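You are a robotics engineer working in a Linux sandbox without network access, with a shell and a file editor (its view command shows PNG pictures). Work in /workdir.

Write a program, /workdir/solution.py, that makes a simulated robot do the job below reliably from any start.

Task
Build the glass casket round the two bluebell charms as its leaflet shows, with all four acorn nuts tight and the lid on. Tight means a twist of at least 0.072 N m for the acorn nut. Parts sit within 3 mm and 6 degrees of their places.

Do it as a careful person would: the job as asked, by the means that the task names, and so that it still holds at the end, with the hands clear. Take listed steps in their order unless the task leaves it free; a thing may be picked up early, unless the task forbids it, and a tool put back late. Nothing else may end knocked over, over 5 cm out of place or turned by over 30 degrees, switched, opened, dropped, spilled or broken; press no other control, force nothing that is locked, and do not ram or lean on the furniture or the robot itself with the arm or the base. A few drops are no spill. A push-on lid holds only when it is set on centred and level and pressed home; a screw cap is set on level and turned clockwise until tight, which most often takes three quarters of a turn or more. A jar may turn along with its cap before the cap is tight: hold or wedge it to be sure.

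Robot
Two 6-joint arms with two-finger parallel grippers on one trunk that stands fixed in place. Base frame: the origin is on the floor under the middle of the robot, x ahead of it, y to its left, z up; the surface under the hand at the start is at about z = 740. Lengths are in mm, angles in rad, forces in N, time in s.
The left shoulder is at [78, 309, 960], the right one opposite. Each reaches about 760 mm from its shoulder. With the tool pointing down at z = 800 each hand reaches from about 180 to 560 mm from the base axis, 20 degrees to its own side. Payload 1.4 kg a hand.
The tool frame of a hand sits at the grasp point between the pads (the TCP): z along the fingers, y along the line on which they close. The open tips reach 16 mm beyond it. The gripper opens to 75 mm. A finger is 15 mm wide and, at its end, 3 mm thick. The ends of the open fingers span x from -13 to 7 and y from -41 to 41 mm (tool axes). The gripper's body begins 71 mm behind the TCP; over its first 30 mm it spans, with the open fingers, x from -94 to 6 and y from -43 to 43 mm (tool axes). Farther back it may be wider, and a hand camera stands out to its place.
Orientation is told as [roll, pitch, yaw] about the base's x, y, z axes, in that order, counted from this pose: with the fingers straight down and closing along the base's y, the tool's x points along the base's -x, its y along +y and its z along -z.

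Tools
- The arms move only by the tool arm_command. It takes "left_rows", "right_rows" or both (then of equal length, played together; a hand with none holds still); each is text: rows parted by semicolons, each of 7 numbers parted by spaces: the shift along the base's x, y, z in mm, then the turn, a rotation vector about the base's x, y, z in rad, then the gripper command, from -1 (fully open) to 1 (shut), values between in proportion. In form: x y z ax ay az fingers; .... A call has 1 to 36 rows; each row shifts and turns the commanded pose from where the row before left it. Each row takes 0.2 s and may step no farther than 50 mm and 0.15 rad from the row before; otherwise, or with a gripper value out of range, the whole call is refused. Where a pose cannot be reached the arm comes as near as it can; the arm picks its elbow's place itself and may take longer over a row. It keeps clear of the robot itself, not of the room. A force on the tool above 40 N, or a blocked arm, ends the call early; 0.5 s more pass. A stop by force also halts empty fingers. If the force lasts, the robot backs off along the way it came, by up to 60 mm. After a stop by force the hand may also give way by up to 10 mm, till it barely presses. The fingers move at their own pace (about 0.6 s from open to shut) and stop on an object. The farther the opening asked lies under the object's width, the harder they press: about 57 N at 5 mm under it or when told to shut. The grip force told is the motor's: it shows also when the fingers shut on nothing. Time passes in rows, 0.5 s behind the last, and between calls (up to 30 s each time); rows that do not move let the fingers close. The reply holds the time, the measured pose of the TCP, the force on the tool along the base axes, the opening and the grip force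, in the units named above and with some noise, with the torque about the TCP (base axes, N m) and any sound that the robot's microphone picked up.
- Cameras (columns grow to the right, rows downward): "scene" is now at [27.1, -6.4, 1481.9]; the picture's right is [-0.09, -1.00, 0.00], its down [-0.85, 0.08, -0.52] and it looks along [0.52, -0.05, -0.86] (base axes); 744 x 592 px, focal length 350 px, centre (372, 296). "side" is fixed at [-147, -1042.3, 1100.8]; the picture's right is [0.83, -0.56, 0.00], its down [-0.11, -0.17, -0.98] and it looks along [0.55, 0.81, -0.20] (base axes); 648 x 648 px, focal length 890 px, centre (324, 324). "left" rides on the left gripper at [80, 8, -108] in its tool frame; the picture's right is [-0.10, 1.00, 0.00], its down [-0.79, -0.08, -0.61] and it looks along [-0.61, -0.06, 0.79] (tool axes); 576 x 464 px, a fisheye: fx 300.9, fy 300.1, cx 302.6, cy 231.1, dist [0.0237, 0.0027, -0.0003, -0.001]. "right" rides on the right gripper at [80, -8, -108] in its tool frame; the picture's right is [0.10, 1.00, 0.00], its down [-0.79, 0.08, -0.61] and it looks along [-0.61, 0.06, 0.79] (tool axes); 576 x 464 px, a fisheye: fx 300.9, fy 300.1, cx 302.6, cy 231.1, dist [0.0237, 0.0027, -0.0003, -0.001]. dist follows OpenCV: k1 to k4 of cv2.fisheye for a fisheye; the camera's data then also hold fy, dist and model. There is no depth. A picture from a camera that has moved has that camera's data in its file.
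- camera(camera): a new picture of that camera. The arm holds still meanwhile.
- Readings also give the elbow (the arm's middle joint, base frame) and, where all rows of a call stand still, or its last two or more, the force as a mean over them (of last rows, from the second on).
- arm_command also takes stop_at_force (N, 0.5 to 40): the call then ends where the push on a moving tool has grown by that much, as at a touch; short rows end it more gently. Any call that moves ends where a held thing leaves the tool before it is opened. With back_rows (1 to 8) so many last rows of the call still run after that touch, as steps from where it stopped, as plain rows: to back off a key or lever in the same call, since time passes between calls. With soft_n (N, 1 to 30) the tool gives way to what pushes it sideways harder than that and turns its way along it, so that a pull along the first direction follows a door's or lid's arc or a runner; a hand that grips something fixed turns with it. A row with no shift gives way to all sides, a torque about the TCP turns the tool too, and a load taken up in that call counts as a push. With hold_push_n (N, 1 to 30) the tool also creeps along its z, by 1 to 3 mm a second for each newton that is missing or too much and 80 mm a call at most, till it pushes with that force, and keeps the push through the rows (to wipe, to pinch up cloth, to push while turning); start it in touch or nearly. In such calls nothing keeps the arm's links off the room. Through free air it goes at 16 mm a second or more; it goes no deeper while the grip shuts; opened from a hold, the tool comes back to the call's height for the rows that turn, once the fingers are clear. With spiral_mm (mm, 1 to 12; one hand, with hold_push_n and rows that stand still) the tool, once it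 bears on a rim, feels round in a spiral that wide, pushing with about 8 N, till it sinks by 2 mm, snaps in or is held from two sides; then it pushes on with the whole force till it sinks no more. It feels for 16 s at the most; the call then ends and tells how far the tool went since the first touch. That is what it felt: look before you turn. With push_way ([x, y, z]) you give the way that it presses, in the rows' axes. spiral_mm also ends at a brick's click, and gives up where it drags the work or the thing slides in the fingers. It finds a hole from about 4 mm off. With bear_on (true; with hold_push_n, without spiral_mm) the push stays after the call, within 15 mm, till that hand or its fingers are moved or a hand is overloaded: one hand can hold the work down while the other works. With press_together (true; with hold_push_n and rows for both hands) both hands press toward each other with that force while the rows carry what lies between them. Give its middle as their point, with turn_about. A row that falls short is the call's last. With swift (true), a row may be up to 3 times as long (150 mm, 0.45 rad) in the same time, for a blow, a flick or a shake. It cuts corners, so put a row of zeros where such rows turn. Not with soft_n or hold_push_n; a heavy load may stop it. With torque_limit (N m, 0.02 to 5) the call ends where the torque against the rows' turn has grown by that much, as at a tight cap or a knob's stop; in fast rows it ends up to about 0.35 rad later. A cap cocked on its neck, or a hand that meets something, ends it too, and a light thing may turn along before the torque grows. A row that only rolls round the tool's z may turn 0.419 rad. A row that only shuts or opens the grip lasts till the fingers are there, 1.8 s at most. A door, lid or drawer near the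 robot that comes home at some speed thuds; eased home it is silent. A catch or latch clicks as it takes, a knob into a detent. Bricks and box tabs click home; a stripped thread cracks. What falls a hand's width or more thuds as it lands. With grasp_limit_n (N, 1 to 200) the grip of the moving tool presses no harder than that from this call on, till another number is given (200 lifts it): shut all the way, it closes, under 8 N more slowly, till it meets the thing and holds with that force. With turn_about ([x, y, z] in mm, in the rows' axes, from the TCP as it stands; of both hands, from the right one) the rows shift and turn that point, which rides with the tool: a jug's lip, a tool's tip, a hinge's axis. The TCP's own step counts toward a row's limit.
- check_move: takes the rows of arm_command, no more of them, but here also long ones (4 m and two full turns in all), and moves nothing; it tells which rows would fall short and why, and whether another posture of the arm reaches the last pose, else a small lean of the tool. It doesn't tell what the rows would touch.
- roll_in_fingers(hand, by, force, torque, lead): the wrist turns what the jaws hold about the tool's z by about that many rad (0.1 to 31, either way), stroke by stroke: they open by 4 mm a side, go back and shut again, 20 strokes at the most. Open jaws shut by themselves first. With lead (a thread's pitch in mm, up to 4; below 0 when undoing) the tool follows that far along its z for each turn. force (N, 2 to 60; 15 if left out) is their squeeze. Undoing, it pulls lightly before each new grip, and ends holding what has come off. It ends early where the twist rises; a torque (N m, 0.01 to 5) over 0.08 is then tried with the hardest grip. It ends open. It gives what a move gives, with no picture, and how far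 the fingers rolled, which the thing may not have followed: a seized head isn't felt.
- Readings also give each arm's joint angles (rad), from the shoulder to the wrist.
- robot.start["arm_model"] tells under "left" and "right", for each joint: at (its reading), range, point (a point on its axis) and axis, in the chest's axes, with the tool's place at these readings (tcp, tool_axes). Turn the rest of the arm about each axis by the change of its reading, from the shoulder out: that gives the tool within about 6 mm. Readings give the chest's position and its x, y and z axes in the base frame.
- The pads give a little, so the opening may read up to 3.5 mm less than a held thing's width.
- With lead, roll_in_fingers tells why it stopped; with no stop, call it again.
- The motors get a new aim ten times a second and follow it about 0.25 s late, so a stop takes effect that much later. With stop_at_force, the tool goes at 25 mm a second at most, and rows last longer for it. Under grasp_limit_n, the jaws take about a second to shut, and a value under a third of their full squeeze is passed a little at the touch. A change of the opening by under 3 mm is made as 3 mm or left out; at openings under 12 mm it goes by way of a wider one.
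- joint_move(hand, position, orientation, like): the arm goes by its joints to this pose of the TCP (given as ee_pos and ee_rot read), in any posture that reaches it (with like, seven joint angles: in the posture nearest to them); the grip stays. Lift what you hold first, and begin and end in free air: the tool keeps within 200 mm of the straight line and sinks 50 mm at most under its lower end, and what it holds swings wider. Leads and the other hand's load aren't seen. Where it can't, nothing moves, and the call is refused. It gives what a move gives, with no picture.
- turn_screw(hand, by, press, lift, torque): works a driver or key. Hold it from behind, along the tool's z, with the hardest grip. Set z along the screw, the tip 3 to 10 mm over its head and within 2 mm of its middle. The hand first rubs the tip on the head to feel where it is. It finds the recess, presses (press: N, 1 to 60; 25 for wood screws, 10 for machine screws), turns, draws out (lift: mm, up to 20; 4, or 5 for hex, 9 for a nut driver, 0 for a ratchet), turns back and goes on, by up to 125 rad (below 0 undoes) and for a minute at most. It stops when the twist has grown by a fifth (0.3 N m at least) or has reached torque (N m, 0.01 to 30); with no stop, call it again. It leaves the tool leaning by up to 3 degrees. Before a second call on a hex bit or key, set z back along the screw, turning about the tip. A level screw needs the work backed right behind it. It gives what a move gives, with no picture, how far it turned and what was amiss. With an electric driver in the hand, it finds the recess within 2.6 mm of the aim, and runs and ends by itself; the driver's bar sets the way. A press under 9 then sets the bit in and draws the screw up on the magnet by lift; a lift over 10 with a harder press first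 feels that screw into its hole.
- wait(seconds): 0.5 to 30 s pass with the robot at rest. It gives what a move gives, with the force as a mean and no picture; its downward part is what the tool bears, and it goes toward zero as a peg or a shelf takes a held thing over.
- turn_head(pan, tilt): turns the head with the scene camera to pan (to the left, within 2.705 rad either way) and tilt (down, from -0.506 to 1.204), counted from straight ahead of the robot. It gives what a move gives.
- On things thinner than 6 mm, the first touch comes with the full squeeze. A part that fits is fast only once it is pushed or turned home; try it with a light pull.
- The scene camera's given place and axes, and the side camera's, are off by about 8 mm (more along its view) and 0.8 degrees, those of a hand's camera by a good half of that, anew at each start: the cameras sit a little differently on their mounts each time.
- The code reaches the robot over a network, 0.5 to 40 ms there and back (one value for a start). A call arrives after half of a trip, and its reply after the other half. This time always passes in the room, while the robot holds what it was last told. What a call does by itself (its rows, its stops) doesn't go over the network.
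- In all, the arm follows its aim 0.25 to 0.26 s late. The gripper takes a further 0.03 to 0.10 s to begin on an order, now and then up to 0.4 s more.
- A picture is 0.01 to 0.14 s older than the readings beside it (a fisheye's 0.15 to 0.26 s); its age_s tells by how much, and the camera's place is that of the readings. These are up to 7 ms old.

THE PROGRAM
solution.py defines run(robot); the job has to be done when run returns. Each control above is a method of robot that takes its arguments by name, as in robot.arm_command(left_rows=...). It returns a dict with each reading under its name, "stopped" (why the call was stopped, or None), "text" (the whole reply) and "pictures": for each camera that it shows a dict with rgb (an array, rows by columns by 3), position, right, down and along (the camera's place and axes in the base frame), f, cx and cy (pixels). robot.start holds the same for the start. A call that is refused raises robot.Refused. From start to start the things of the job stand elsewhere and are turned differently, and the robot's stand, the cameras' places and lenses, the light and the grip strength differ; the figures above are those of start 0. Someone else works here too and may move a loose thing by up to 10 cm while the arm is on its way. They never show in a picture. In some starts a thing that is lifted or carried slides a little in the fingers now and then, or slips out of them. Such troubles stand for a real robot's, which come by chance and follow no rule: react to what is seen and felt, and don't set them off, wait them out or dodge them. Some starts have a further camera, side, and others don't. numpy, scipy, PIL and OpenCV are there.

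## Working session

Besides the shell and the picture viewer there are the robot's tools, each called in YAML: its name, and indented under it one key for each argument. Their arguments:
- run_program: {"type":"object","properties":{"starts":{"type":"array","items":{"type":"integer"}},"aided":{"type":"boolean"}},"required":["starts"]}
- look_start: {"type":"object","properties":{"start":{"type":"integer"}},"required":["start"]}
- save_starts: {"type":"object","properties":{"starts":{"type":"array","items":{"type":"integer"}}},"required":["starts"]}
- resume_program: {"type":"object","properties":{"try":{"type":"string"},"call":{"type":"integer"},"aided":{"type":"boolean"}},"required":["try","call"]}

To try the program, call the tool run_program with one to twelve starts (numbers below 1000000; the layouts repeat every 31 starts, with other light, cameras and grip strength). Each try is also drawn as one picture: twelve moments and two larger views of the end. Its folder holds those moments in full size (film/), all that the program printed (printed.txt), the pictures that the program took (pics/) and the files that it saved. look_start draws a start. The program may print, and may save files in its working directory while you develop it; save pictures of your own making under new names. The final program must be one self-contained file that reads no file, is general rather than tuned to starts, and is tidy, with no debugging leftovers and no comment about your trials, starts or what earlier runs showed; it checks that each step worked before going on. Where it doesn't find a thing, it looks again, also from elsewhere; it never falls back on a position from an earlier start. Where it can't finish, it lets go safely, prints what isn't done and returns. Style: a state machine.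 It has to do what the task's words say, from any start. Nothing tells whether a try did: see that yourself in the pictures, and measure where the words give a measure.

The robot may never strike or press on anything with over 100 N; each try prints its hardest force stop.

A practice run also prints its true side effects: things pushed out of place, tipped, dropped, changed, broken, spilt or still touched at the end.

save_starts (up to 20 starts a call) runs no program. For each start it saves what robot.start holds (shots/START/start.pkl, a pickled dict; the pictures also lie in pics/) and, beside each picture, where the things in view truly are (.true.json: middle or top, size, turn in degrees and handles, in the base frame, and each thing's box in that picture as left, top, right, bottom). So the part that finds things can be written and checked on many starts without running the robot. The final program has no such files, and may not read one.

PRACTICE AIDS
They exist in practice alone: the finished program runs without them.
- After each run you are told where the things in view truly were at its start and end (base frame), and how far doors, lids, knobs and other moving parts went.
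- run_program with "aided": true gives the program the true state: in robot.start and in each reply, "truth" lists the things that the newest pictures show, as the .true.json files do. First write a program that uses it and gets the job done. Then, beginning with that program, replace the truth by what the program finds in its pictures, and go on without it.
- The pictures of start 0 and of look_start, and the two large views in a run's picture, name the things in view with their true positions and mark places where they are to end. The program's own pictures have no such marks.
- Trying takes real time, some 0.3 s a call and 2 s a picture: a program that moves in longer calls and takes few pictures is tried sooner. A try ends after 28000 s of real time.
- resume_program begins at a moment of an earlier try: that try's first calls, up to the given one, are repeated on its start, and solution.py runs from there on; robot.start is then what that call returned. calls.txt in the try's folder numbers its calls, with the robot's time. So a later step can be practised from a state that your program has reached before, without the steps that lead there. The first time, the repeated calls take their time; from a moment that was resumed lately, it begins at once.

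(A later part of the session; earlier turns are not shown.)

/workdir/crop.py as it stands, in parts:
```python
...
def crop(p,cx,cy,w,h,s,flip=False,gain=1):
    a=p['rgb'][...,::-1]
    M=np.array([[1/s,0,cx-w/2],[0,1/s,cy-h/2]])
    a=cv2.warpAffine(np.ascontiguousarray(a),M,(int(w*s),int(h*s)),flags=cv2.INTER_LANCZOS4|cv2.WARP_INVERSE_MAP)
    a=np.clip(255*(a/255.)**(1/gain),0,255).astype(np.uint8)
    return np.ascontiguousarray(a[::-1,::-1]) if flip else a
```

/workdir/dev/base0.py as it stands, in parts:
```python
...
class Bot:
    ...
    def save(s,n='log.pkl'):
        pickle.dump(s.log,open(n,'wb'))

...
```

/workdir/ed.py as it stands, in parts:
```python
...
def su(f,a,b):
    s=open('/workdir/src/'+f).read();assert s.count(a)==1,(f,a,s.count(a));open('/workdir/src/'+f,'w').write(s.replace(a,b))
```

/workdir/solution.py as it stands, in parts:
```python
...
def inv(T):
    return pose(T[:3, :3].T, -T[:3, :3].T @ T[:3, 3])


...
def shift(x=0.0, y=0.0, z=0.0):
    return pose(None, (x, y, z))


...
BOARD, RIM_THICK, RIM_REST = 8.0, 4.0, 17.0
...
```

```bash
cd /workdir && export OMP_NUM_THREADS=1 && cat > e1.py <<'EOF'
from ed import *
su('g_handling.py','"""Light, shallow grips on a nut','"""Shallow grips on a nut')
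su('g_handling.py','grip.pose, grip.force = inv(nut.pose) @ shift(z=BOARD) @ nut.pose @ grip.pose, 7','grip.pose = inv(nut.pose) @ shift(z=BOARD) @ nut.pose @ grip.pose')
su('k_builder.py','SHALLOW_COSTS = (30, 0)','SHALLOW_COSTS = (45, 0)')
EOF
cat ed.py | head -20; python3 e1.py; python3 final.py && python3 lint.py | grep -v ^unused; python3 lint2.py; head -12 lint.py; grep -n "traceback\|DEBUG\|pickle\|open(" solution.py; sed -n 15,36p src/i_reach.py; diff /tmp/final_067.py solution.py
```

```text
import re
def rep(f,a,b,new):
    s=open('/workdir/src/'+f).read();i=s.index(a);j=s.index(b,i) if b else len(s);open('/workdir/src/'+f,'w').write(s[:i]+new+s[j:])
def su(f,a,b):
    s=open('/workdir/src/'+f).read();assert s.count(a)==1,(f,a,s.count(a));open('/workdir/src/'+f,'w').write(s.replace(a,b))
3579 lines
undefined traceback in step
set()
_solve 990 {'anchor'}
longest 153
import ast,builtins,glob,symtable,re
src=''.join(open(f).read() for f in sorted(glob.glob('/workdir/src/*.py')))
top=symtable.symtable(src,'s','exec');G={s.get_name() for s in top.get_symbols() if s.is_assigned() or s.is_imported() or s.is_namespace()}|set(dir(builtins))|{'say','dif','show'}
def walk(t):
    for s in t.get_symbols():
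        if s.is_global() and s.is_referenced() and s.get_name() not in G: print('undefined',s.get_name(),'in',t.get_name())
        if t.get_type()=='function' and s.is_local() and not s.is_referenced() and not s.is_parameter() and s.get_name()!='_' and not any(c.lookup(s.get_name()).is_free() for c in t.get_children() if s.get_name() in c.get_identifiers()): print('unused',s.get_name(),'in',t.get_name())
    for c in t.get_children(): walk(c)
walk(top)
tree=ast.parse(src);attrs={n.attr for n in ast.walk(tree) if isinstance(n,ast.Attribute) and isinstance(n.ctx,ast.Store)}|{n.name for n in ast.walk(tree) if isinstance(n,ast.FunctionDef)}|{t.id for c in ast.walk(tree) if isinstance(c,ast.ClassDef) for a in c.body if isinstance(a,ast.Assign) for t in a.targets}
print({n.attr for n in ast.walk(tree) if isinstance(n,ast.Attribute) and isinstance(n.value,ast.Name) and n.value.id in('self','arm','thing','rig','nut','helper','view','grip','fit','chosen','plan') and n.attr not in attrs})
for n in G-set(dir(builtins))|{n.name for n in ast.walk(tree) if isinstance(n,ast.FunctionDef)}:
    rack_home = None

    def free(self, thing):
        """Makes a thing that cannot be picked up as it lies easier to get at."""
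        loose = [other for other in self.scene.all("cushion", "lid", *SMALL) if other is not thing and self.carrier(other) is None]
        for other in sorted(loose, key=lambda other: norm(other.place - thing.place))[:3]:
            if pick_cost(self, other) < np.inf and pick_cost(self, thing, [other]) < pick_cost(self, thing) - 5:
                return self.put_aside(other)
        thing.studied = False
        shoving, lifting = (self.plan_shove(thing), self.plan_lift(thing)) if thing.kind == "nut" else (None, None)
        if shoving is not None:
            self.haul(thing, shoving)
            self.study(thing)
        elif lifting is not None and (lifting.cost < 30 or self.carrier(self.scene.one("rim")) is not None):
            self.shift_to(thing, lifting)
        elif thing.kind in SMALL and self.carrier(self.scene.one("rim")) is None:
            self.rake(thing)
        else:
            raise Trouble("the %s cannot be reached" % thing.kind)

    def uncover(self, lid):
        """Tips the lid toward the table's middle and lays it down elsewhere, for what may lie on it or under it."""
120c120,123
<     """The shift and turn on the table that best brings points to their new places."""
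---
>     """The shift and small turn on the table that best bring points to their new places. One that has been moved is left out."""
>     agree = norm((after - before - np.median(after - before, axis=0))[:, :2], axis=1) < 18
>     if agree.sum() > 1:
>         before, after = before[agree], after[agree]
122c125
<     turn = np.angle((b * a.conj()).sum())
---
>     turn = np.clip(np.angle((b * a.conj()).sum()), -0.035, 0.035)
1062c1065
<         self.misses, self.drags, self.failures = 0, 0, []
---
>         self.misses, self.drags, self.failures, self.sureness = 0, 0, [], 0.0
1482c1485,1487
<             add(Thing("bead board", flat(*board.place, heading(leaflet.pose)) @ shift(y=-140)), 130, 0.1, 0.15)
---
>             beads = Thing("bead board", leaflet.pose @ shift(-145, apply(inv(leaflet.pose), board.place)[1] - 150))
>             add(beads, 65, 0.1, 0.25)
>             scene.things += [beads] * (beads not in scene.things)
1660c1665,1667
<     level = best(refine([view], disc, T, RESTING, 4) for T in slide(view, disc, guesses, span_of(view, place, spread), True))
---
>     fits = [refine([view], disc, T, RESTING, 4) for T in slide(view, disc, guesses, span_of(view, place, spread), True)]
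>     borne = [fit for fit in fits if abs(fit.pose[2, 3] - levels_at(scene, fit.pose[:3, 3], 6)[-1]) < 3]
>     level = best(borne if best(borne).score > best(fits).score - 0.12 else fits)
2044c2051
< LEAST_SCORE = {"charm": 0.27, "nut": 0.66}
---
> LEAST_SCORE = {"charm": 0.27, "nut": 0.66, "nut board": 0.68, "bead board": 0.38}
2130,2132c2137,2148
<     def is_frame(self, place):
<         """Whether brass that is seen at a place belongs to the lid, the rim or a pane."""
<         return any(thing.distance(place[None])[0] < 1.5 for thing in self.scene.all("lid", "rim", *PANES))
---
>     def is_other_brass(self, place):
>         """Whether brass that is seen at a place belongs to the lid, the rim, a pane or the other kit's beads."""
>         return (any(thing.distance(place[None])[0] < 1.5 for thing in self.scene.all("lid", "rim", *PANES))
>                 or any(board.distance(np.array([(*place[:2], TABLE + 25)]))[0] < 8 for board in self.scene.all("bead board")))
> 
>     def find_boards(self, view):
>         """Corrects the poses of the boards that a hand's picture shows better than any before."""
>         chart = chart_of(self.scene, view, self.scene.all("slab"), 0)
>         for board in self.scene.all("nut board", "bead board"):
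>             fit = chart.locate(PAINT[board.kind], board.pose, 60, 0.1)
>             if fit.score > max(board.sureness, LEAST_SCORE[board.kind]):
>                 board.pose, board.sureness = fit.pose, fit.score
2186c2202,2204
<             found, view = self.strangers(arm.look(), everywhere=dropped or k > 3)
---
>             view = arm.look()
>             self.find_boards(view)
>             found, view = self.strangers(view, everywhere=dropped or k > 3)
2220a2239
>             self.find_boards(views[-1])
2230c2249
<                 if merit > 1 and self.is_new(kind, fit.pose[:3, 3], thing, 0.6) and not self.is_frame(Thing(kind, fit.pose).middle):
---
>                 if merit > 1 and self.is_new(kind, fit.pose[:3, 3], thing, 0.6) and not self.is_other_brass(Thing(kind, fit.pose).middle):
2612c2631
<         shoving = self.plan_shove(thing) if thing.kind == "nut" else None
---
>         shoving, lifting = (self.plan_shove(thing), self.plan_lift(thing)) if thing.kind == "nut" else (None, None)
2615a2635,2636
>         elif lifting is not None and (lifting.cost < 30 or self.carrier(self.scene.one("rim")) is not None):
>             self.shift_to(thing, lifting)
2651,2652c2672,2675
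<     def lift_out(self, nut):
<         """Lays a nut elsewhere with a shallow grip, where the fingers cannot get down beside it."""
---
>     def plan_lift(self, nut):
>         """A plan that lays a nut elsewhere with a shallow grip, where it lies against a board or between two; or None."""
>         if stands(nut) or self.scene.free_around(nut.middle[None], [nut])[0] > 18 and not nut.hemmed_in:
>             return None
2654c2677
<         self.shift_to(nut, plan(self, nut, self.resting_poses(nut), edge_grips(nut)))
---
>         return plan(self, nut, self.resting_poses(nut), edge_grips(nut))
3149a3173,3174
> # What speaks against a shallow grip on a nut. After a miss, the other kind of grip has its turn.
> SHALLOW_COSTS = (45, 0)
3188a3214
>             thing.studied = False
3394c3420,3422
<                 chosen = self.uprighting(nut, self.arms) or plan(self, nut, self.resting_poses(nut))
---
>                 chosen, lifting = self.uprighting(nut, self.arms) or plan(self, nut, self.resting_poses(nut)), self.plan_lift(nut)
>                 if lifting is not None and (chosen is None or lifting.cost + SHALLOW_COSTS[len(nut.failures) % 2] < chosen.cost):
>                     chosen = lifting
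3532c3560,3561
<                 self.lift_out(nut)
---
>                 self.study(nut)
>                 self.shift_to(nut, self.plan_lift(nut))
```

run_program:
  starts: [312,315,317,319,322,324,327,331,333,335,338,340]

```text
start 312: the program ran to its end; ended at 3217 s after 1978 calls; force stops 0; side effects: none; picture: runs/071_start312/film.png
truly, at the start (base frame, mm): casket base middle [510.0, 88.0, 773.0], turned -86.0 degrees; velvet cushion middle [332.0, 110.0, 746.0], turned -12.0 degrees; bluebell charm middle [694.0, -154.0, 746.0], turned 85.0 degrees; bluebell charm middle [312.0, -345.0, 746.0], turned 17.0 degrees; long pane middle [476.0, 239.0, 771.0], turned -98.0 degrees; short pane middle [428.0, 246.0, 771.0], turned -98.0 degrees; long pane middle [381.0, 252.0, 771.0], turned -98.0 degrees; short pane middle [333.0, 259.0, 771.0], turned -98.0 degrees; casket rim middle [532.0, -113.0, 759.0], turned -94.0 degrees; casket lid middle [391.0, -118.0, 753.0], turned -102.0 degrees; acorn nut middle [280.0, -231.0, 747.0], turned 2.0 degrees; acorn nut middle [387.0, 3.0, 747.0], turned -66.0 degrees; acorn nut middle [312.0, -151.0, 747.0], turned -139.0 degrees; acorn nut middle [362.0, 44.0, 747.0], turned 177.0 degrees; acorn board middle [460.0, -245.0, 744.0], turned -90.0 degrees; fluted bead middle [410.0, -345.0, 752.0], turned 0.0 degrees
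truly, at the end (base frame, mm): casket base middle [325.0, -17.0, 773.0], turned 86.0 degrees; velvet cushion middle [326.0, -16.0, 758.0], turned -95.0 degrees; bluebell charm middle [315.0, -42.0, 767.0], turned 86.0 degrees; bluebell charm middle [318.0, 10.0, 767.0], turned 86.0 degrees; long pane middle [362.0, -20.0, 775.0], turned -94.0 degrees; short pane middle [321.0, -73.0, 775.0], turned -4.0 degrees; long pane middle [289.0, -14.0, 775.0], turned -94.0 degrees; short pane middle [330.0, 40.0, 775.0], turned -4.0 degrees; casket rim middle [326.0, -17.0, 800.0], turned 86.0 degrees; casket lid middle [325.0, -16.0, 809.0], turned -94.0 degrees; acorn nut middle [284.0, -71.0, 811.0], turned -87.0 degrees; acorn nut middle [366.0, 38.0, 811.0], turned -115.0 degrees; acorn nut middle [358.0, -76.0, 811.0], turned 28.0 degrees; acorn nut middle [292.0, 43.0, 811.0], turned 155.0 degrees; glass pearl middle [410.0, -445.0, 755.0], turned 0.0 degrees; faceted bead middle [410.0, -395.0, 758.0], turned 0.0 degrees
place_base: the base slipped out of the fingers

start 315: the program ran to its end; ended at 2687 s after 1372 calls; force stops 0; side effects: none; picture: runs/071_start315/film.png
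truly, at the start (base frame, mm): casket base middle [518.0, -110.0, 773.0], turned 74.0 degrees; velvet cushion middle [429.0, 38.0, 746.0], turned 167.0 degrees; bluebell charm middle [192.0, -228.0, 754.0], turned -46.0 degrees; bluebell charm middle [301.0, -410.0, 754.0], turned -113.0 degrees; long pane middle [694.0, 50.0, 771.0], turned -121.0 degrees; short pane middle [653.0, 75.0, 771.0], turned -121.0 degrees; long pane middle [611.0, 99.0, 771.0], turned -121.0 degrees; short pane middle [570.0, 124.0, 771.0], turned -121.0 degrees; casket rim middle [390.0, -267.0, 759.0], turned -133.0 degrees; casket lid middle [327.0, -156.0, 753.0], turned -132.0 degrees; acorn nut middle [402.0, -449.0, 747.0], turned 19.0 degrees; acorn nut middle [305.0, -47.0, 747.0], turned 100.0 degrees; acorn nut middle [517.0, -472.0, 747.0], turned 44.0 degrees; acorn nut middle [349.0, 1.0, 747.0], turned 81.0 degrees; acorn board middle [258.0, -343.0, 744.0], turned -137.0 degrees; spare green bead middle [191.0, -396.0, 758.0], turned -45.0 degrees
truly, at the end (base frame, mm): casket base middle [338.0, -60.0, 773.0], turned 59.0 degrees; velvet cushion middle [337.0, -60.0, 758.0], turned 59.0 degrees; bluebell charm middle [344.0, -33.0, 767.0], turned 59.0 degrees; bluebell charm middle [317.0, -78.0, 767.0], turned 57.0 degrees; long pane middle [370.0, -79.0, 775.0], turned -121.0 degrees; short pane middle [308.0, -109.0, 775.0], turned 149.0 degrees; long pane middle [307.0, -41.0, 775.0], turned -121.0 degrees; short pane middle [367.0, -11.0, 775.0], turned -31.0 degrees; casket rim middle [339.0, -60.0, 800.0], turned -121.0 degrees; casket lid middle [277.0, -206.0, 753.0], turned 136.0 degrees; acorn nut middle [399.0, -30.0, 811.0], turned 128.0 degrees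; acorn nut middle [340.0, -128.0, 812.0], turned -66.0 degrees; acorn nut middle [571.0, -466.0, 746.0], turned -60.0 degrees; acorn nut middle [277.0, -90.0, 812.0], turned -52.0 degrees; faceted bead middle [159.0, -506.0, 758.0], turned -45.0 degrees; fluted bead middle [195.0, -470.0, 752.0], turned -45.0 degrees
fit_charms: the charm is not in its place
fit_charms: the charm is not in its place
fit_nuts: the nut is not where it was
fit_nuts: the nut cannot be reached
fit_nuts: the nut cannot be reached
fit_nuts: the nut cannot be reached
fit_nuts: the nut cannot be reached
fit_nuts: the nut cannot be reached
fit_nuts: the nut cannot be reached
fit_nuts: the nut cannot be reached
fit_nuts: the nut cannot be reached
fit_nuts: the nut cannot be reached
fit_nuts: the nut cannot be reached
Not done. Not in place: lid, nut. Nuts tight: 0 of 4.

start 317: the program ran to its end; ended at 3517 s after 2144 calls; force stops 0; side effects: none; picture: runs/071_start317/film.png
truly, at the start (base frame, mm): casket base middle [556.0, 195.0, 773.0], turned -2.0 degrees; velvet cushion middle [380.0, 198.0, 746.0], turned -60.0 degrees; bluebell charm middle [372.0, -183.0, 753.0], turned 78.0 degrees; bluebell charm middle [683.0, -122.0, 746.0], turned -160.0 degrees; long pane middle [566.0, 377.0, 771.0], turned -108.0 degrees; short pane middle [520.0, 392.0, 771.0], turned -108.0 degrees; long pane middle [475.0, 407.0, 771.0], turned -108.0 degrees; short pane middle [429.0, 422.0, 771.0], turned -108.0 degrees; casket rim middle [585.0, -5.0, 759.0], turned -90.0 degrees; casket lid middle [402.0, -10.0, 753.0], turned -163.0 degrees; acorn nut middle [344.0, 114.0, 747.0], turned 142.0 degrees; acorn nut middle [606.0, 106.0, 747.0], turned -17.0 degrees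; acorn nut middle [537.0, -104.0, 755.0], turned -52.0 degrees; acorn nut middle [493.0, -28.0, 747.0], turned -153.0 degrees; glass pearl middle [460.0, -345.0, 755.0], turned 0.0 degrees; faceted bead middle [460.0, -295.0, 758.0], turned 0.0 degrees
truly, at the end (base frame, mm): casket base middle [367.0, 4.0, 773.0], turned -96.0 degrees; velvet cushion middle [366.0, 4.0, 758.0], turned -96.0 degrees; bluebell charm middle [355.0, -21.0, 767.0], turned 83.0 degrees; bluebell charm middle [361.0, 30.0, 767.0], turned 84.0 degrees; long pane middle [404.0, 0.0, 775.0], turned 84.0 degrees; short pane middle [361.0, -52.0, 775.0], turned 174.0 degrees; long pane middle [330.0, 8.0, 775.0], turned 84.0 degrees; short pane middle [373.0, 61.0, 775.0], turned 174.0 degrees; casket rim middle [367.0, 5.0, 800.0], turned -96.0 degrees; casket lid middle [367.0, 4.0, 809.0], turned -96.0 degrees; acorn nut middle [410.0, 57.0, 811.0], turned -144.0 degrees; acorn nut middle [324.0, -49.0, 811.0], turned 104.0 degrees; acorn nut middle [336.0, 65.0, 811.0], turned 173.0 degrees; acorn nut middle [398.0, -56.0, 811.0], turned -19.0 degrees; glass pearl middle [460.0, -345.0, 755.0], turned 0.0 degrees; pane board middle [495.0, 400.0, 750.0], turned -108.0 degrees
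find_parts: not found: a charm
fit_charms: the charm is not in its place
fit_charms: the charm is not in its place
fit_charms: the charm is not in its place
fit_charms: the charm is not in its place
fit_nuts: the nut has shifted in the fingers

start 319: the program ran to its end; ended at 3025 s after 1874 calls; force stops 0; side effects: none; picture: runs/071_start319/film.png
truly, at the start (base frame, mm): casket base middle [558.0, 67.0, 773.0], turned 80.0 degrees; velvet cushion middle [424.0, 95.0, 746.0], turned -136.0 degrees; bluebell charm middle [343.0, -212.0, 746.0], turned -74.0 degrees; bluebell charm middle [385.0, -291.0, 754.0], turned -174.0 degrees; long pane middle [522.0, 276.0, 771.0], turned -85.0 degrees; short pane middle [475.0, 272.0, 771.0], turned -85.0 degrees; long pane middle [427.0, 268.0, 771.0], turned -85.0 degrees; short pane middle [379.0, 264.0, 771.0], turned -85.0 degrees; casket rim middle [575.0, -120.0, 759.0], turned -93.0 degrees; casket lid middle [409.0, -49.0, 753.0], turned -99.0 degrees; acorn nut middle [327.0, -19.0, 747.0], turned 5.0 degrees; acorn nut middle [680.0, -196.0, 747.0], turned -27.0 degrees; acorn nut middle [531.0, -282.0, 755.0], turned 173.0 degrees; acorn nut middle [372.0, -161.0, 747.0], turned 164.0 degrees; pane board middle [451.0, 270.0, 750.0], turned -85.0 degrees; acorn board middle [502.0, -255.0, 744.0], turned -89.0 degrees
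truly, at the end (base frame, mm): casket base middle [367.0, 9.0, 773.0], turned 88.0 degrees; velvet cushion middle [367.0, 9.0, 758.0], turned -91.0 degrees; bluebell charm middle [359.0, -16.0, 767.0], turned 89.0 degrees; bluebell charm middle [360.0, 36.0, 767.0], turned 88.0 degrees; long pane middle [405.0, 8.0, 775.0], turned -92.0 degrees; short pane middle [365.0, -48.0, 775.0], turned -2.0 degrees; long pane middle [330.0, 11.0, 775.0], turned -92.0 degrees; short pane middle [369.0, 66.0, 775.0], turned 178.0 degrees; casket rim middle [367.0, 9.0, 800.0], turned -92.0 degrees; casket lid middle [367.0, 9.0, 809.0], turned -92.0 degrees; acorn nut middle [328.0, -46.0, 811.0], turned -106.0 degrees; acorn nut middle [332.0, 68.0, 811.0], turned -125.0 degrees; acorn nut middle [406.0, 65.0, 811.0], turned -108.0 degrees; acorn nut middle [402.0, -49.0, 811.0], turned 27.0 degrees; glass pearl middle [460.0, -445.0, 755.0], turned 0.0 degrees; faceted bead middle [460.0, -395.0, 758.0], turned 0.0 degrees
fit_nuts: the nut is not where it was

start 322: the program ran to its end; ended at 3162 s after 1898 calls; force stops 0; side effects: none; picture: runs/071_start322/film.png
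truly, at the start (base frame, mm): casket base middle [535.0, 160.0, 773.0], turned -141.0 degrees; velvet cushion middle [371.0, 222.0, 746.0], turned 11.0 degrees; bluebell charm middle [754.0, -188.0, 746.0], turned -42.0 degrees; bluebell charm middle [325.0, -215.0, 746.0], turned -156.0 degrees; long pane middle [610.0, 367.0, 771.0], turned -81.0 degrees; short pane middle [563.0, 359.0, 771.0], turned -81.0 degrees; long pane middle [515.0, 351.0, 771.0], turned -81.0 degrees; short pane middle [468.0, 344.0, 771.0], turned -81.0 degrees; casket rim middle [593.0, -22.0, 759.0], turned -86.0 degrees; casket lid middle [428.0, -35.0, 753.0], turned 1.0 degrees; acorn nut middle [452.0, -102.0, 747.0], turned 48.0 degrees; acorn nut middle [346.0, 72.0, 747.0], turned -172.0 degrees; acorn nut middle [343.0, -325.0, 747.0], turned 172.0 degrees; acorn nut middle [499.0, -112.0, 747.0], turned -49.0 degrees; acorn board middle [510.0, -195.0, 744.0], turned -90.0 degrees; fluted bead middle [460.0, -295.0, 752.0], turned 0.0 degrees
truly, at the end (base frame, mm): casket base middle [371.0, 5.0, 773.0], turned -92.0 degrees; velvet cushion middle [372.0, 5.0, 758.0], turned -92.0 degrees; bluebell charm middle [365.0, 32.0, 767.0], turned 88.0 degrees; bluebell charm middle [363.0, -20.0, 767.0], turned 90.0 degrees; long pane middle [408.0, 4.0, 775.0], turned 88.0 degrees; short pane middle [369.0, -52.0, 775.0], turned 178.0 degrees; long pane middle [334.0, 7.0, 775.0], turned -92.0 degrees; short pane middle [373.0, 62.0, 775.0], turned 178.0 degrees; casket rim middle [371.0, 5.0, 800.0], turned -92.0 degrees; casket lid middle [371.0, 5.0, 809.0], turned -92.0 degrees; acorn nut middle [332.0, -51.0, 811.0], turned -101.0 degrees; acorn nut middle [409.0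, 61.0, 811.0], turned 161.0 degrees; acorn nut middle [406.0, -53.0, 811.0], turned -139.0 degrees; acorn nut middle [335.0, 63.0, 811.0], turned 173.0 degrees; glass pearl middle [460.0, -395.0, 755.0], turned 0.0 degrees; faceted bead middle [460.0, -345.0, 758.0], turned 0.0 degrees
fit_charms: the charm is not where it was
fit_charms: the charm is not in its place
fit_charms: the charm slipped out of the fingers

start 324: the program ran to its end; ended at 2997 s after 1858 calls; force stops 0; side effects: none; picture: runs/071_start324/film.png
truly, at the start (base frame, mm): casket base middle [550.0, 83.0, 773.0], turned 80.0 degrees; velvet cushion middle [382.0, 40.0, 746.0], turned 90.0 degrees; bluebell charm middle [429.0, -229.0, 754.0], turned -11.0 degrees; bluebell charm middle [354.0, -67.0, 746.0], turned -136.0 degrees; long pane middle [502.0, 321.0, 771.0], turned -60.0 degrees; short pane middle [461.0, 297.0, 771.0], turned -60.0 degrees; long pane middle [420.0, 273.0, 771.0], turned -60.0 degrees; short pane middle [378.0, 248.0, 771.0], turned -60.0 degrees; casket rim middle [589.0, -80.0, 759.0], turned -89.0 degrees; casket lid middle [440.0, -105.0, 753.0], turned -90.0 degrees; acorn nut middle [505.0, -77.0, 747.0], turned -125.0 degrees; acorn nut middle [541.0, -250.0, 754.0], turned -133.0 degrees; acorn nut middle [334.0, -237.0, 747.0], turned -71.0 degrees; acorn nut middle [506.0, -161.0, 747.0], turned -78.0 degrees; glass pearl middle [460.0, -445.0, 755.0], turned 0.0 degrees; faceted bead middle [460.0, -395.0, 758.0], turned 0.0 degrees
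truly, at the end (base frame, mm): casket base middle [366.0, 9.0, 773.0], turned 84.0 degrees; velvet cushion middle [366.0, 9.0, 758.0], turned -97.0 degrees; bluebell charm middle [354.0, -16.0, 767.0], turned 81.0 degrees; bluebell charm middle [361.0, 36.0, 767.0], turned 81.0 degrees; long pane middle [403.0, 5.0, 775.0], turned -97.0 degrees; short pane middle [360.0, -48.0, 775.0], turned -7.0 degrees; long pane middle [330.0, 13.0, 775.0], turned -97.0 degrees; short pane middle [373.0, 65.0, 775.0], turned -6.0 degrees; casket rim middle [367.0, 10.0, 800.0], turned -97.0 degrees; casket lid middle [367.0, 10.0, 809.0], turned 83.0 degrees; acorn nut middle [336.0, 70.0, 811.0], turned -135.0 degrees; acorn nut middle [410.0, 62.0, 811.0], turned -116.0 degrees; acorn nut middle [323.0, -43.0, 811.0], turned -99.0 degrees; acorn nut middle [397.0, -52.0, 811.0], turned 9.0 degrees; glass pearl middle [460.0, -445.0, 755.0], turned 0.0 degrees; faceted bead middle [460.0, -395.0, 758.0], turned 0.0 degrees
fit_charms: the charm is not in its place

start 327: the program ran to its end; ended at 3030 s after 1932 calls; force stops 0; side effects: none; picture: runs/071_start327/film.png
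truly, at the start (base frame, mm): casket base middle [525.0, 17.0, 773.0], turned -80.0 degrees; velvet cushion middle [351.0, 33.0, 746.0], turned 123.0 degrees; bluebell charm middle [699.0, -164.0, 746.0], turned -174.0 degrees; bluebell charm middle [644.0, -300.0, 750.0], turned -82.0 degrees; long pane middle [572.0, 185.0, 771.0], turned -115.0 degrees; short pane middle [528.0, 205.0, 771.0], turned -115.0 degrees; long pane middle [485.0, 225.0, 771.0], turned -115.0 degrees; short pane middle [441.0, 245.0, 771.0], turned -115.0 degrees; casket rim middle [567.0, -164.0, 759.0], turned -90.0 degrees; casket lid middle [415.0, -123.0, 753.0], turned 179.0 degrees; acorn nut middle [360.0, -435.0, 747.0], turned -175.0 degrees; acorn nut middle [450.0, -210.0, 747.0], turned -62.0 degrees; acorn nut middle [445.0, -298.0, 755.0], turned 39.0 degrees; acorn nut middle [400.0, -394.0, 747.0], turned 119.0 degrees; acorn board middle [499.0, -309.0, 744.0], turned -86.0 degrees; pane board middle [506.0, 215.0, 750.0], turned -115.0 degrees
truly, at the end (base frame, mm): casket base middle [371.0, 8.0, 773.0], turned -95.0 degrees; velvet cushion middle [371.0, 8.0, 758.0], turned 85.0 degrees; bluebell charm middle [359.0, -18.0, 767.0], turned 83.0 degrees; bluebell charm middle [365.0, 33.0, 767.0], turned 86.0 degrees; long pane middle [408.0, 4.0, 775.0], turned -95.0 degrees; short pane middle [365.0, -49.0, 775.0], turned -5.0 degrees; long pane middle [334.0, 11.0, 775.0], turned -95.0 degrees; short pane middle [376.0, 64.0, 775.0], turned 175.0 degrees; casket rim middle [371.0, 7.0, 800.0], turned -95.0 degrees; casket lid middle [371.0, 8.0, 809.0], turned -95.0 degrees; acorn nut middle [403.0, -52.0, 811.0], turned 23.0 degrees; acorn nut middle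 [412.0, 61.0, 811.0], turned 175.0 degrees; acorn nut middle [339.0, 68.0, 811.0], turned -131.0 degrees; acorn nut middle [329.0, -46.0, 811.0], turned 17.0 degrees; glass pearl middle [460.0, -495.0, 755.0], turned 0.0 degrees; faceted bead middle [460.0, -445.0, 758.0], turned 0.0 degrees
fit_charms: the charm is not in its place
fit_nuts: the nut is not where it was

start 331: the program ran to its end; ended at 2814 s after 1774 calls; force stops 0; side effects: none; picture: runs/071_start331/film.png
truly, at the start (base frame, mm): casket base middle [469.0, 159.0, 773.0], turned -65.0 degrees; velvet cushion middle [303.0, 257.0, 746.0], turned -98.0 degrees; bluebell charm middle [599.0, -164.0, 746.0], turned 148.0 degrees; bluebell charm middle [375.0, -169.0, 754.0], turned 32.0 degrees; long pane middle [534.0, 374.0, 771.0], turned -82.0 degrees; short pane middle [487.0, 368.0, 771.0], turned -82.0 degrees; long pane middle [439.0, 361.0, 771.0], turned -82.0 degrees; short pane middle [392.0, 354.0, 771.0], turned -82.0 degrees; casket rim middle [534.0, -37.0, 759.0], turned -91.0 degrees; casket lid middle [399.0, -57.0, 753.0], turned -93.0 degrees; acorn nut middle [531.0, -228.0, 755.0], turned 102.0 degrees; acorn nut middle [306.0, 122.0, 747.0], turned 118.0 degrees; acorn nut middle [498.0, -202.0, 755.0], turned 146.0 degrees; acorn nut middle [345.0, 78.0, 747.0], turned 16.0 degrees; glass pearl middle [410.0, -395.0, 755.0], turned 0.0 degrees; faceted bead middle [410.0, -345.0, 758.0], turned 0.0 degrees
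truly, at the end (base frame, mm): casket base middle [322.0, -19.0, 773.0], turned -92.0 degrees; velvet cushion middle [323.0, -18.0, 758.0], turned 88.0 degrees; bluebell charm middle [315.0, 9.0, 767.0], turned 87.0 degrees; bluebell charm middle [313.0, -44.0, 767.0], turned 87.0 degrees; long pane middle [360.0, -20.0, 775.0], turned -92.0 degrees; short pane middle [320.0, -75.0, 775.0], turned -2.0 degrees; long pane middle [286.0, -17.0, 775.0], turned -92.0 degrees; short pane middle [325.0, 38.0, 775.0], turned -2.0 degrees; casket rim middle [322.0, -19.0, 800.0], turned -92.0 degrees; casket lid middle [322.0, -18.0, 809.0], turned -92.0 degrees; acorn nut middle [283.0, -74.0, 811.0], turned -59.0 degrees; acorn nut middle [361.0, 37.0, 811.0], turned 54.0 degrees; acorn nut middle [357.0, -77.0, 811.0], turned -18.0 degrees; acorn nut middle [287.0, 40.0, 811.0], turned 82.0 degrees; glass pearl middle [410.0, -395.0, 755.0], turned 0.0 degrees; faceted bead middle [410.0, -345.0, 758.0], turned 0.0 degrees

start 333: the program ran to its end; ended at 3065 s after 1924 calls; force stops 0; side effects: none; picture: runs/071_start333/film.png
truly, at the start (base frame, mm): casket base middle [527.0, 94.0, 773.0], turned 102.0 degrees; velvet cushion middle [397.0, 102.0, 746.0], turned 82.0 degrees; bluebell charm middle [328.0, 4.0, 746.0], turned 14.0 degrees; bluebell charm middle [607.0, -264.0, 754.0], turned 75.0 degrees; long pane middle [505.0, 305.0, 771.0], turned -95.0 degrees; short pane middle [457.0, 309.0, 771.0], turned -95.0 degrees; long pane middle [410.0, 314.0, 771.0], turned -95.0 degrees; short pane middle [362.0, 318.0, 771.0], turned -95.0 degrees; casket rim middle [535.0, -105.0, 759.0], turned -90.0 degrees; casket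 lid middle [420.0, -119.0, 753.0], turned 93.0 degrees; acorn nut middle [318.0, -239.0, 747.0], turned 87.0 degrees; acorn nut middle [448.0, 0.0, 747.0], turned -95.0 degrees; acorn nut middle [288.0, -148.0, 747.0], turned -58.0 degrees; acorn nut middle [404.0, -20.0, 747.0], turned 89.0 degrees; rim board middle [535.0, -105.0, 748.0], turned -90.0 degrees; acorn board middle [494.0, -246.0, 744.0], turned -98.0 degrees
truly, at the end (base frame, mm): casket base middle [324.0, 24.0, 773.0], turned 88.0 degrees; velvet cushion middle [324.0, 24.0, 758.0], turned -92.0 degrees; bluebell charm middle [316.0, -2.0, 767.0], turned 87.0 degrees; bluebell charm middle [317.0, 50.0, 767.0], turned 88.0 degrees; long pane middle [361.0, 23.0, 775.0], turned -92.0 degrees; short pane middle [326.0, 81.0, 775.0], turned 178.0 degrees; long pane middle [287.0, 25.0, 775.0], turned -92.0 degrees; short pane middle [323.0, -33.0, 775.0], turned -2.0 degrees; casket rim middle [325.0, 24.0, 800.0], turned 88.0 degrees; casket lid middle [324.0, 24.0, 809.0], turned 89.0 degrees; acorn nut middle [285.0, -32.0, 811.0], turned 4.0 degrees; acorn nut middle [289.0, 82.0, 811.0], turned -45.0 degrees; acorn nut middle [359.0, -34.0, 811.0], turned 81.0 degrees; acorn nut middle [362.0, 80.0, 811.0], turned 109.0 degrees; glass pearl middle [410.0, -445.0, 755.0], turned 0.0 degrees; faceted bead middle [410.0, -395.0, 758.0], turned 0.0 degrees

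start 335: the program ran to its end; ended at 3310 s after 2071 calls; force stops 0; side effects: none; picture: runs/071_start335/film.png
truly, at the start (base frame, mm): casket base middle [533.0, 13.0, 773.0], turned 179.0 degrees; velvet cushion middle [398.0, 104.0, 746.0], turned 70.0 degrees; bluebell charm middle [767.0, -330.0, 746.0], turned 167.0 degrees; bluebell charm middle [364.0, -424.0, 746.0], turned 125.0 degrees; long pane middle [624.0, 245.0, 771.0], turned -88.0 degrees; short pane middle [576.0, 244.0, 771.0], turned -88.0 degrees; long pane middle [528.0, 243.0, 771.0], turned -88.0 degrees; short pane middle [480.0, 241.0, 771.0], turned -88.0 degrees; casket rim middle [560.0, -158.0, 759.0], turned -90.0 degrees; casket lid middle [413.0, -120.0, 753.0], turned 7.0 degrees; acorn nut middle [543.0, -283.0, 754.0], turned 47.0 degrees; acorn nut middle [424.0, -26.0, 747.0], turned -6.0 degrees; acorn nut middle [344.0, -216.0, 747.0], turned 88.0 degrees; acorn nut middle [550.0, -334.0, 746.0], turned -67.0 degrees; fluted bead middle [460.0, -395.0, 752.0], turned 0.0 degrees; acorn board middle [537.0, -286.0, 744.0], turned -91.0 degrees
truly, at the end (base frame, mm): casket base middle [370.0, 14.0, 773.0], turned 91.0 degrees; velvet cushion middle [370.0, 14.0, 758.0], turned 91.0 degrees; bluebell charm middle [362.0, 40.0, 767.0], turned 90.0 degrees; bluebell charm middle [361.0, -11.0, 767.0], turned 92.0 degrees; long pane middle [407.0, 14.0, 775.0], turned 91.0 degrees; short pane middle [371.0, -43.0, 775.0], turned 1.0 degrees; long pane middle [333.0, 13.0, 775.0], turned 91.0 degrees; short pane middle [368.0, 70.0, 775.0], turned 1.0 degrees; casket rim middle [370.0, 14.0, 800.0], turned -89.0 degrees; casket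 lid middle [371.0, 14.0, 809.0], turned 91.0 degrees; acorn nut middle [331.0, 70.0, 811.0], turned 96.0 degrees; acorn nut middle [405.0, 71.0, 811.0], turned 172.0 degrees; acorn nut middle [408.0, -43.0, 811.0], turned -13.0 degrees; acorn nut middle [334.0, -44.0, 811.0], turned 44.0 degrees; glass pearl middle [460.0, -495.0, 755.0], turned 0.0 degrees; faceted bead middle [460.0, -445.0, 758.0], turned 0.0 degrees
fit_rim: the rim slipped out of the fingers
fit_nuts: the nut is not where it was

start 338: the program ran to its end; ended at 3285 s after 2050 calls; force stops 0; side effects: none; picture: runs/071_start338/film.png
truly, at the start (base frame, mm): casket base middle [579.0, 60.0, 773.0], turned -77.0 degrees; velvet cushion middle [435.0, 79.0, 746.0], turned -79.0 degrees; bluebell charm middle [351.0, -369.0, 746.0], turned -57.0 degrees; bluebell charm middle [665.0, -249.0, 748.0], turned 71.0 degrees; long pane middle [536.0, 307.0, 771.0], turned -61.0 degrees; short pane middle [493.0, 284.0, 771.0], turned -61.0 degrees; long pane middle [451.0, 261.0, 771.0], turned -61.0 degrees; short pane middle [409.0, 238.0, 771.0], turned -61.0 degrees; casket rim middle [585.0, -105.0, 759.0], turned -90.0 degrees; casket lid middle [372.0, -79.0, 753.0], turned 0.0 degrees; acorn nut middle [708.0, -339.0, 747.0], turned 122.0 degrees; acorn nut middle [464.0, -48.0, 747.0], turned -163.0 degrees; acorn nut middle [493.0, -109.0, 747.0], turned 168.0 degrees; acorn nut middle [340.0, -226.0, 747.0], turned 155.0 degrees; pane board middle [472.0, 272.0, 750.0], turned -61.0 degrees; acorn board middle [510.0, -245.0, 744.0], turned -90.0 degrees
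truly, at the end (base frame, mm): casket base middle [372.0, 8.0, 773.0], turned -96.0 degrees; velvet cushion middle [372.0, 9.0, 758.0], turned -96.0 degrees; bluebell charm middle [362.0, -16.0, 767.0], turned 82.0 degrees; bluebell charm middle [367.0, 36.0, 767.0], turned 85.0 degrees; long pane middle [408.0, 5.0, 775.0], turned -96.0 degrees; short pane middle [366.0, -48.0, 775.0], turned -6.0 degrees; long pane middle [334.0, 13.0, 775.0], turned -96.0 degrees; short pane middle [377.0, 66.0, 775.0], turned -6.0 degrees; casket rim middle [372.0, 8.0, 800.0], turned -96.0 degrees; casket lid middle [372.0, 8.0, 809.0], turned -96.0 degrees; acorn nut middle [414.0, 61.0, 811.0], turned -101.0 degrees; acorn nut middle [340.0, 69.0, 811.0], turned -127.0 degrees; acorn nut middle [329.0, -45.0, 811.0], turned -37.0 degrees; acorn nut middle [403.0, -52.0, 811.0], turned 20.0 degrees; glass pearl middle [460.0, -445.0, 755.0], turned 0.0 degrees; faceted bead middle [460.0, -395.0, 758.0], turned 0.0 degrees
fit_charms: the charm is not in its place

start 340: the program ran to its end; ended at 3346 s after 2098 calls; force stops 1, the hardest at 40 N; side effects: none; picture: runs/071_start340/film.png
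truly, at the start (base frame, mm): casket base middle [422.0, 235.0, 773.0], turned -172.0 degrees; velvet cushion middle [298.0, 224.0, 746.0], turned -102.0 degrees; bluebell charm middle [296.0, -59.0, 746.0], turned 9.0 degrees; bluebell charm middle [707.0, -116.0, 746.0], turned 12.0 degrees; long pane middle [447.0, 377.0, 771.0], turned -104.0 degrees; short pane middle [400.0, 388.0, 771.0], turned -104.0 degrees; long pane middle [354.0, 400.0, 771.0], turned -104.0 degrees; short pane middle [307.0, 412.0, 771.0], turned -104.0 degrees; casket rim middle [484.0, 0.0, 759.0], turned -111.0 degrees; casket lid middle [286.0, 54.0, 753.0], turned 52.0 degrees; acorn nut middle [447.0, -197.0, 749.0], turned -116.0 degrees; acorn nut middle [378.0, 150.0, 747.0], turned -98.0 degrees; acorn nut middle [233.0, -76.0, 747.0], turned -157.0 degrees; acorn nut middle [285.0, -133.0, 755.0], turned 65.0 degrees; acorn board middle [410.0, -145.0, 744.0], turned -90.0 degrees; rim board middle [484.0, 0.0, 748.0], turned -111.0 degrees
truly, at the end (base frame, mm): casket base middle [324.0, -1.0, 773.0], turned 90.0 degrees; velvet cushion middle [325.0, -2.0, 758.0], turned -90.0 degrees; bluebell charm middle [315.0, -30.0, 767.0], turned 93.0 degrees; bluebell charm middle [317.0, 23.0, 767.0], turned 87.0 degrees; long pane middle [362.0, -1.0, 775.0], turned 90.0 degrees; short pane middle [324.0, -58.0, 775.0], turned 180.0 degrees; long pane middle [287.0, -1.0, 775.0], turned 90.0 degrees; short pane middle [325.0, 56.0, 775.0], turned 180.0 degrees; casket rim middle [324.0, -1.0, 800.0], turned -91.0 degrees; casket lid middle [324.0, -1.0, 809.0], turned 90.0 degrees; acorn nut middle [361.0, -58.0, 811.0], turned 141.0 degrees; acorn nut middle [362.0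, 56.0, 811.0], turned 54.0 degrees; acorn nut middle [288.0, 56.0, 811.0], turned 86.0 degrees; acorn nut middle [287.0, -58.0, 811.0], turned -116.0 degrees; pane board middle [375.0, 395.0, 750.0], turned -104.0 degrees; glass pearl middle [360.0, -345.0, 755.0], turned 0.0 degrees
fit_rim: the rim slipped out of the fingers
fit_rim: the rim slipped out of the fingers
```

```bash
cd /workdir && cmp solution.py runs/071_start340/solution.py && echo same; cp solution.py /tmp/final_071.py; rm -rf /tmp/src_071; cp -r src /tmp/src_071; ls runs/071_start340 runs/071_start340/film | head -40; grep -n "roll_in_fingers\|torque_limit" runs/071_start340/calls.txt | tail -12 | cut -c1-220; sed -n '/def tighten_nuts/,/def square_charms/p' solution.py; grep -n "def tighten\|TIGHT" solution.py
```

```text
same
runs/071_start340:
calls.txt
film
film.png
pics
printed.txt
solution.py

runs/071_start340/film:
00_0s.png
01_87s.png
02_156s.png
03_313s.png
04_605s.png
05_932s.png
06_1083s.png
07_1488s.png
08_2039s.png
09_2640s.png
10_2931s.png
11_3346s.png
    def tighten_nuts(self):
        for k in (0, 2, 1, 3):
            if self.nuts[k] not in self.tight:
                self.tighten(self.nuts[k], STUDS[k])
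                self.tight.add(self.nuts[k])
        return "square_charms"

    def square_charms(self):
2832:SPINNING_GRIP, TIGHTENING_GRIP, TIGHT = 11, 40, 0.105
3058:    def tighten(self, nut, stud):
3071:        tight = TIGHT + max(np.median(drag[1:]), 0.025)
3078:            height, felt = self.regrip(arm, nut, stud, yaws[0], TIGHTENING_GRIP), []
3460:    def tighten_nuts(self):
```

View /workdir/runs/071_start315/film.png

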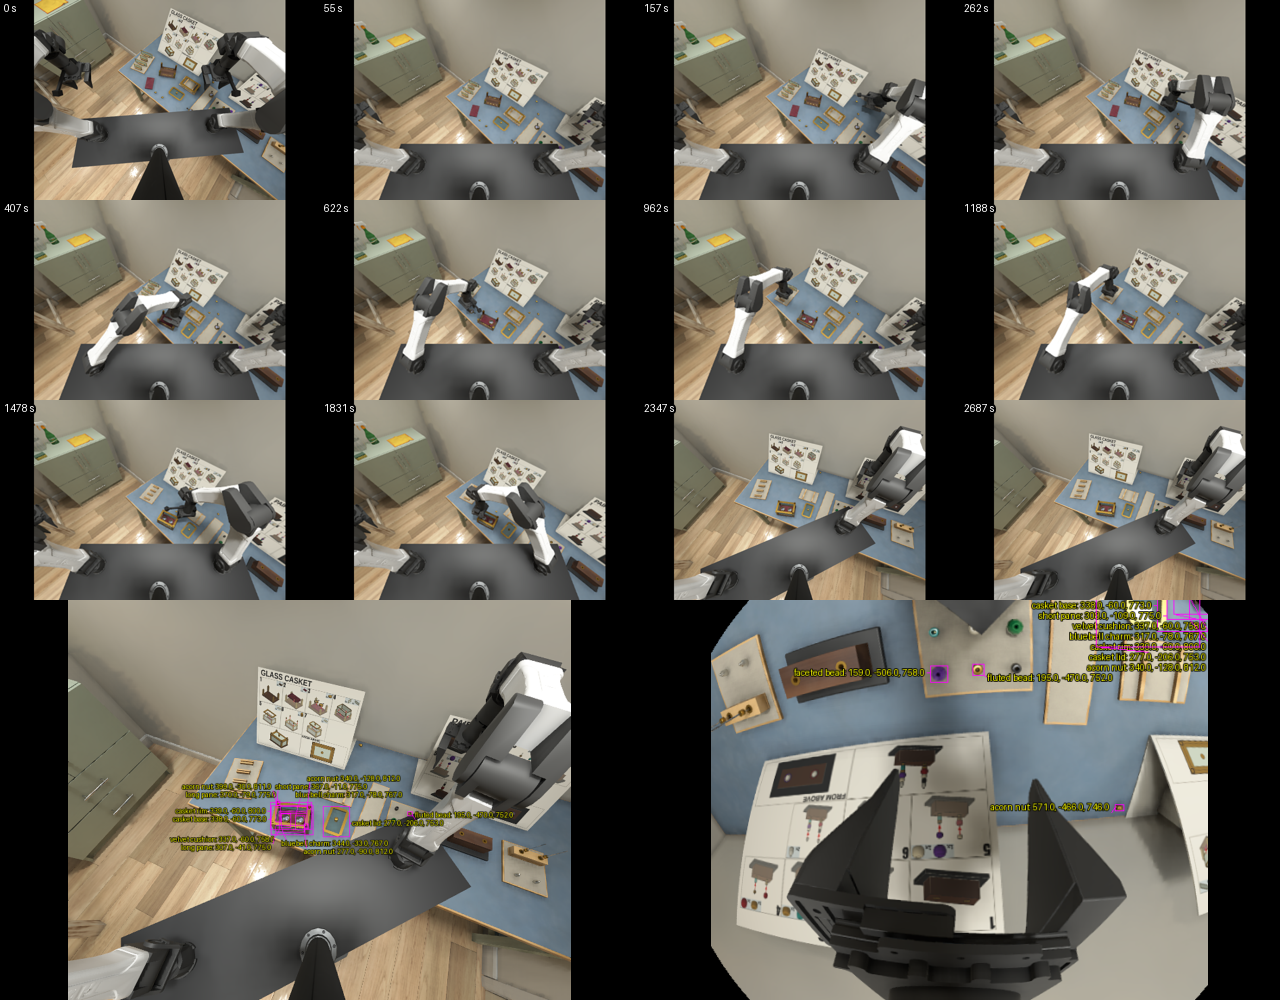

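```bash
cd /workdir && sed -n 3058,3108p solution.py; tail -5 runs/071_start340/calls.txt | cut -c1-260; python3 - <<'EOF'
from PIL import Image, ImageDraw
import glob
S=[312,317,319,322,324,327,331,333,335,338,340]
out=Image.new('RGB',(4*400,3*330))
for i,s in enumerate(S):
    im=Image.open(sorted(glob.glob('runs/071_start%d/film/*.png'%s))[-1]).convert('RGB')
    w,h=im.size
    im=im.crop((int(w*.25),int(h*.2),int(w*.75),int(h*.72))).resize((400,330),Image.LANCZOS)
    ImageDraw.Draw(im).text((4,4),str(s),fill=(255,255,0))
    out.paste(im,(i%4*400,i//4*330))
out.save('/tmp/ends_071.png')
EOF
```

```text
    def tighten(self, nut, stud):
        """Turns a nut in small steps until it is felt to be tight, while the other hand holds the casket down."""
        arm, yaws, bar, bearing = self.plan_tightening(nut, stud)
        helper, (shifted, turned) = self.other(arm), self.hover(arm, stud, yaws[0])
        if shifted > 12 or turned > 6 * DEG:
            raise Trouble("the casket has been moved")
        nut.tried.append((arm, bar))
        arm.busy = helper.busy = True
        self.steady(helper, bearing)
        drag, start = [], self.base.pose
        for yaw in yaws:
            self.turn(arm, stud, [yaw], 27)
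            drag.append(self.twist_felt(arm))
        tight = TIGHT + max(np.median(drag[1:]), 0.025)
        for _ in range(50):
            self.turn(arm, stud, yaws[::-1], 27)
            self.find_casket(arm.look())
            slip = between(start, self.base.pose)
            if norm(slip[:2]) > 12 or abs(slip[5]) > 8 * DEG:
                raise Trouble("the casket slips from under the %s hand" % helper.name)
            height, felt = self.regrip(arm, nut, stud, yaws[0], TIGHTENING_GRIP), []
            for yaw in yaws:
                self.turn(arm, stud, [yaw], height - 5)
                felt.append(self.twist_felt(arm))
                if len(felt) > 2 and min(felt[-2:]) > tight:
                    break
            self.lift_off(arm, stud, yaw)
            if min(felt[-2:]) > tight:
                helper.rise(40)
                arm.busy = helper.busy = False
                return
        raise Trouble("a nut does not get tight")


# ---------------------------------------------------------------- charms that have turned in their recesses

ASTRIDE, BAIL_RADIUS, FINGER_BACK = 21, 4.9, 14.5


class Squarer(Fastener):
    """Turns a charm in the built casket: the hand goes astride the rim, and its inner finger pushes the bail sideways."""

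    def askew(self, charm):
        return wrap(heading(self.base.parts[charm]) - np.pi / 2, np.pi)

    def look_in(self, arm):
        """Looks through the rim how the charms lie, from the side that their bails point away from."""
        charms, views, arm.grip = self.scene.all("charm"), [], -1.0
        necks = np.mean([apply(charm.pose, (20, 0, BAIL[2])) for charm in charms], axis=0)
        toward = wrap(heading(charms[0].pose) - arm.azimuth(necks))
        for aside in (1.3, 1.0, 0.7):
2094 3336.5 s arm_command
2095 3336.5 s camera
2096 3338.3 s check_move
2097 3339.4 s arm_command
2098 3345.8 s arm_command
```

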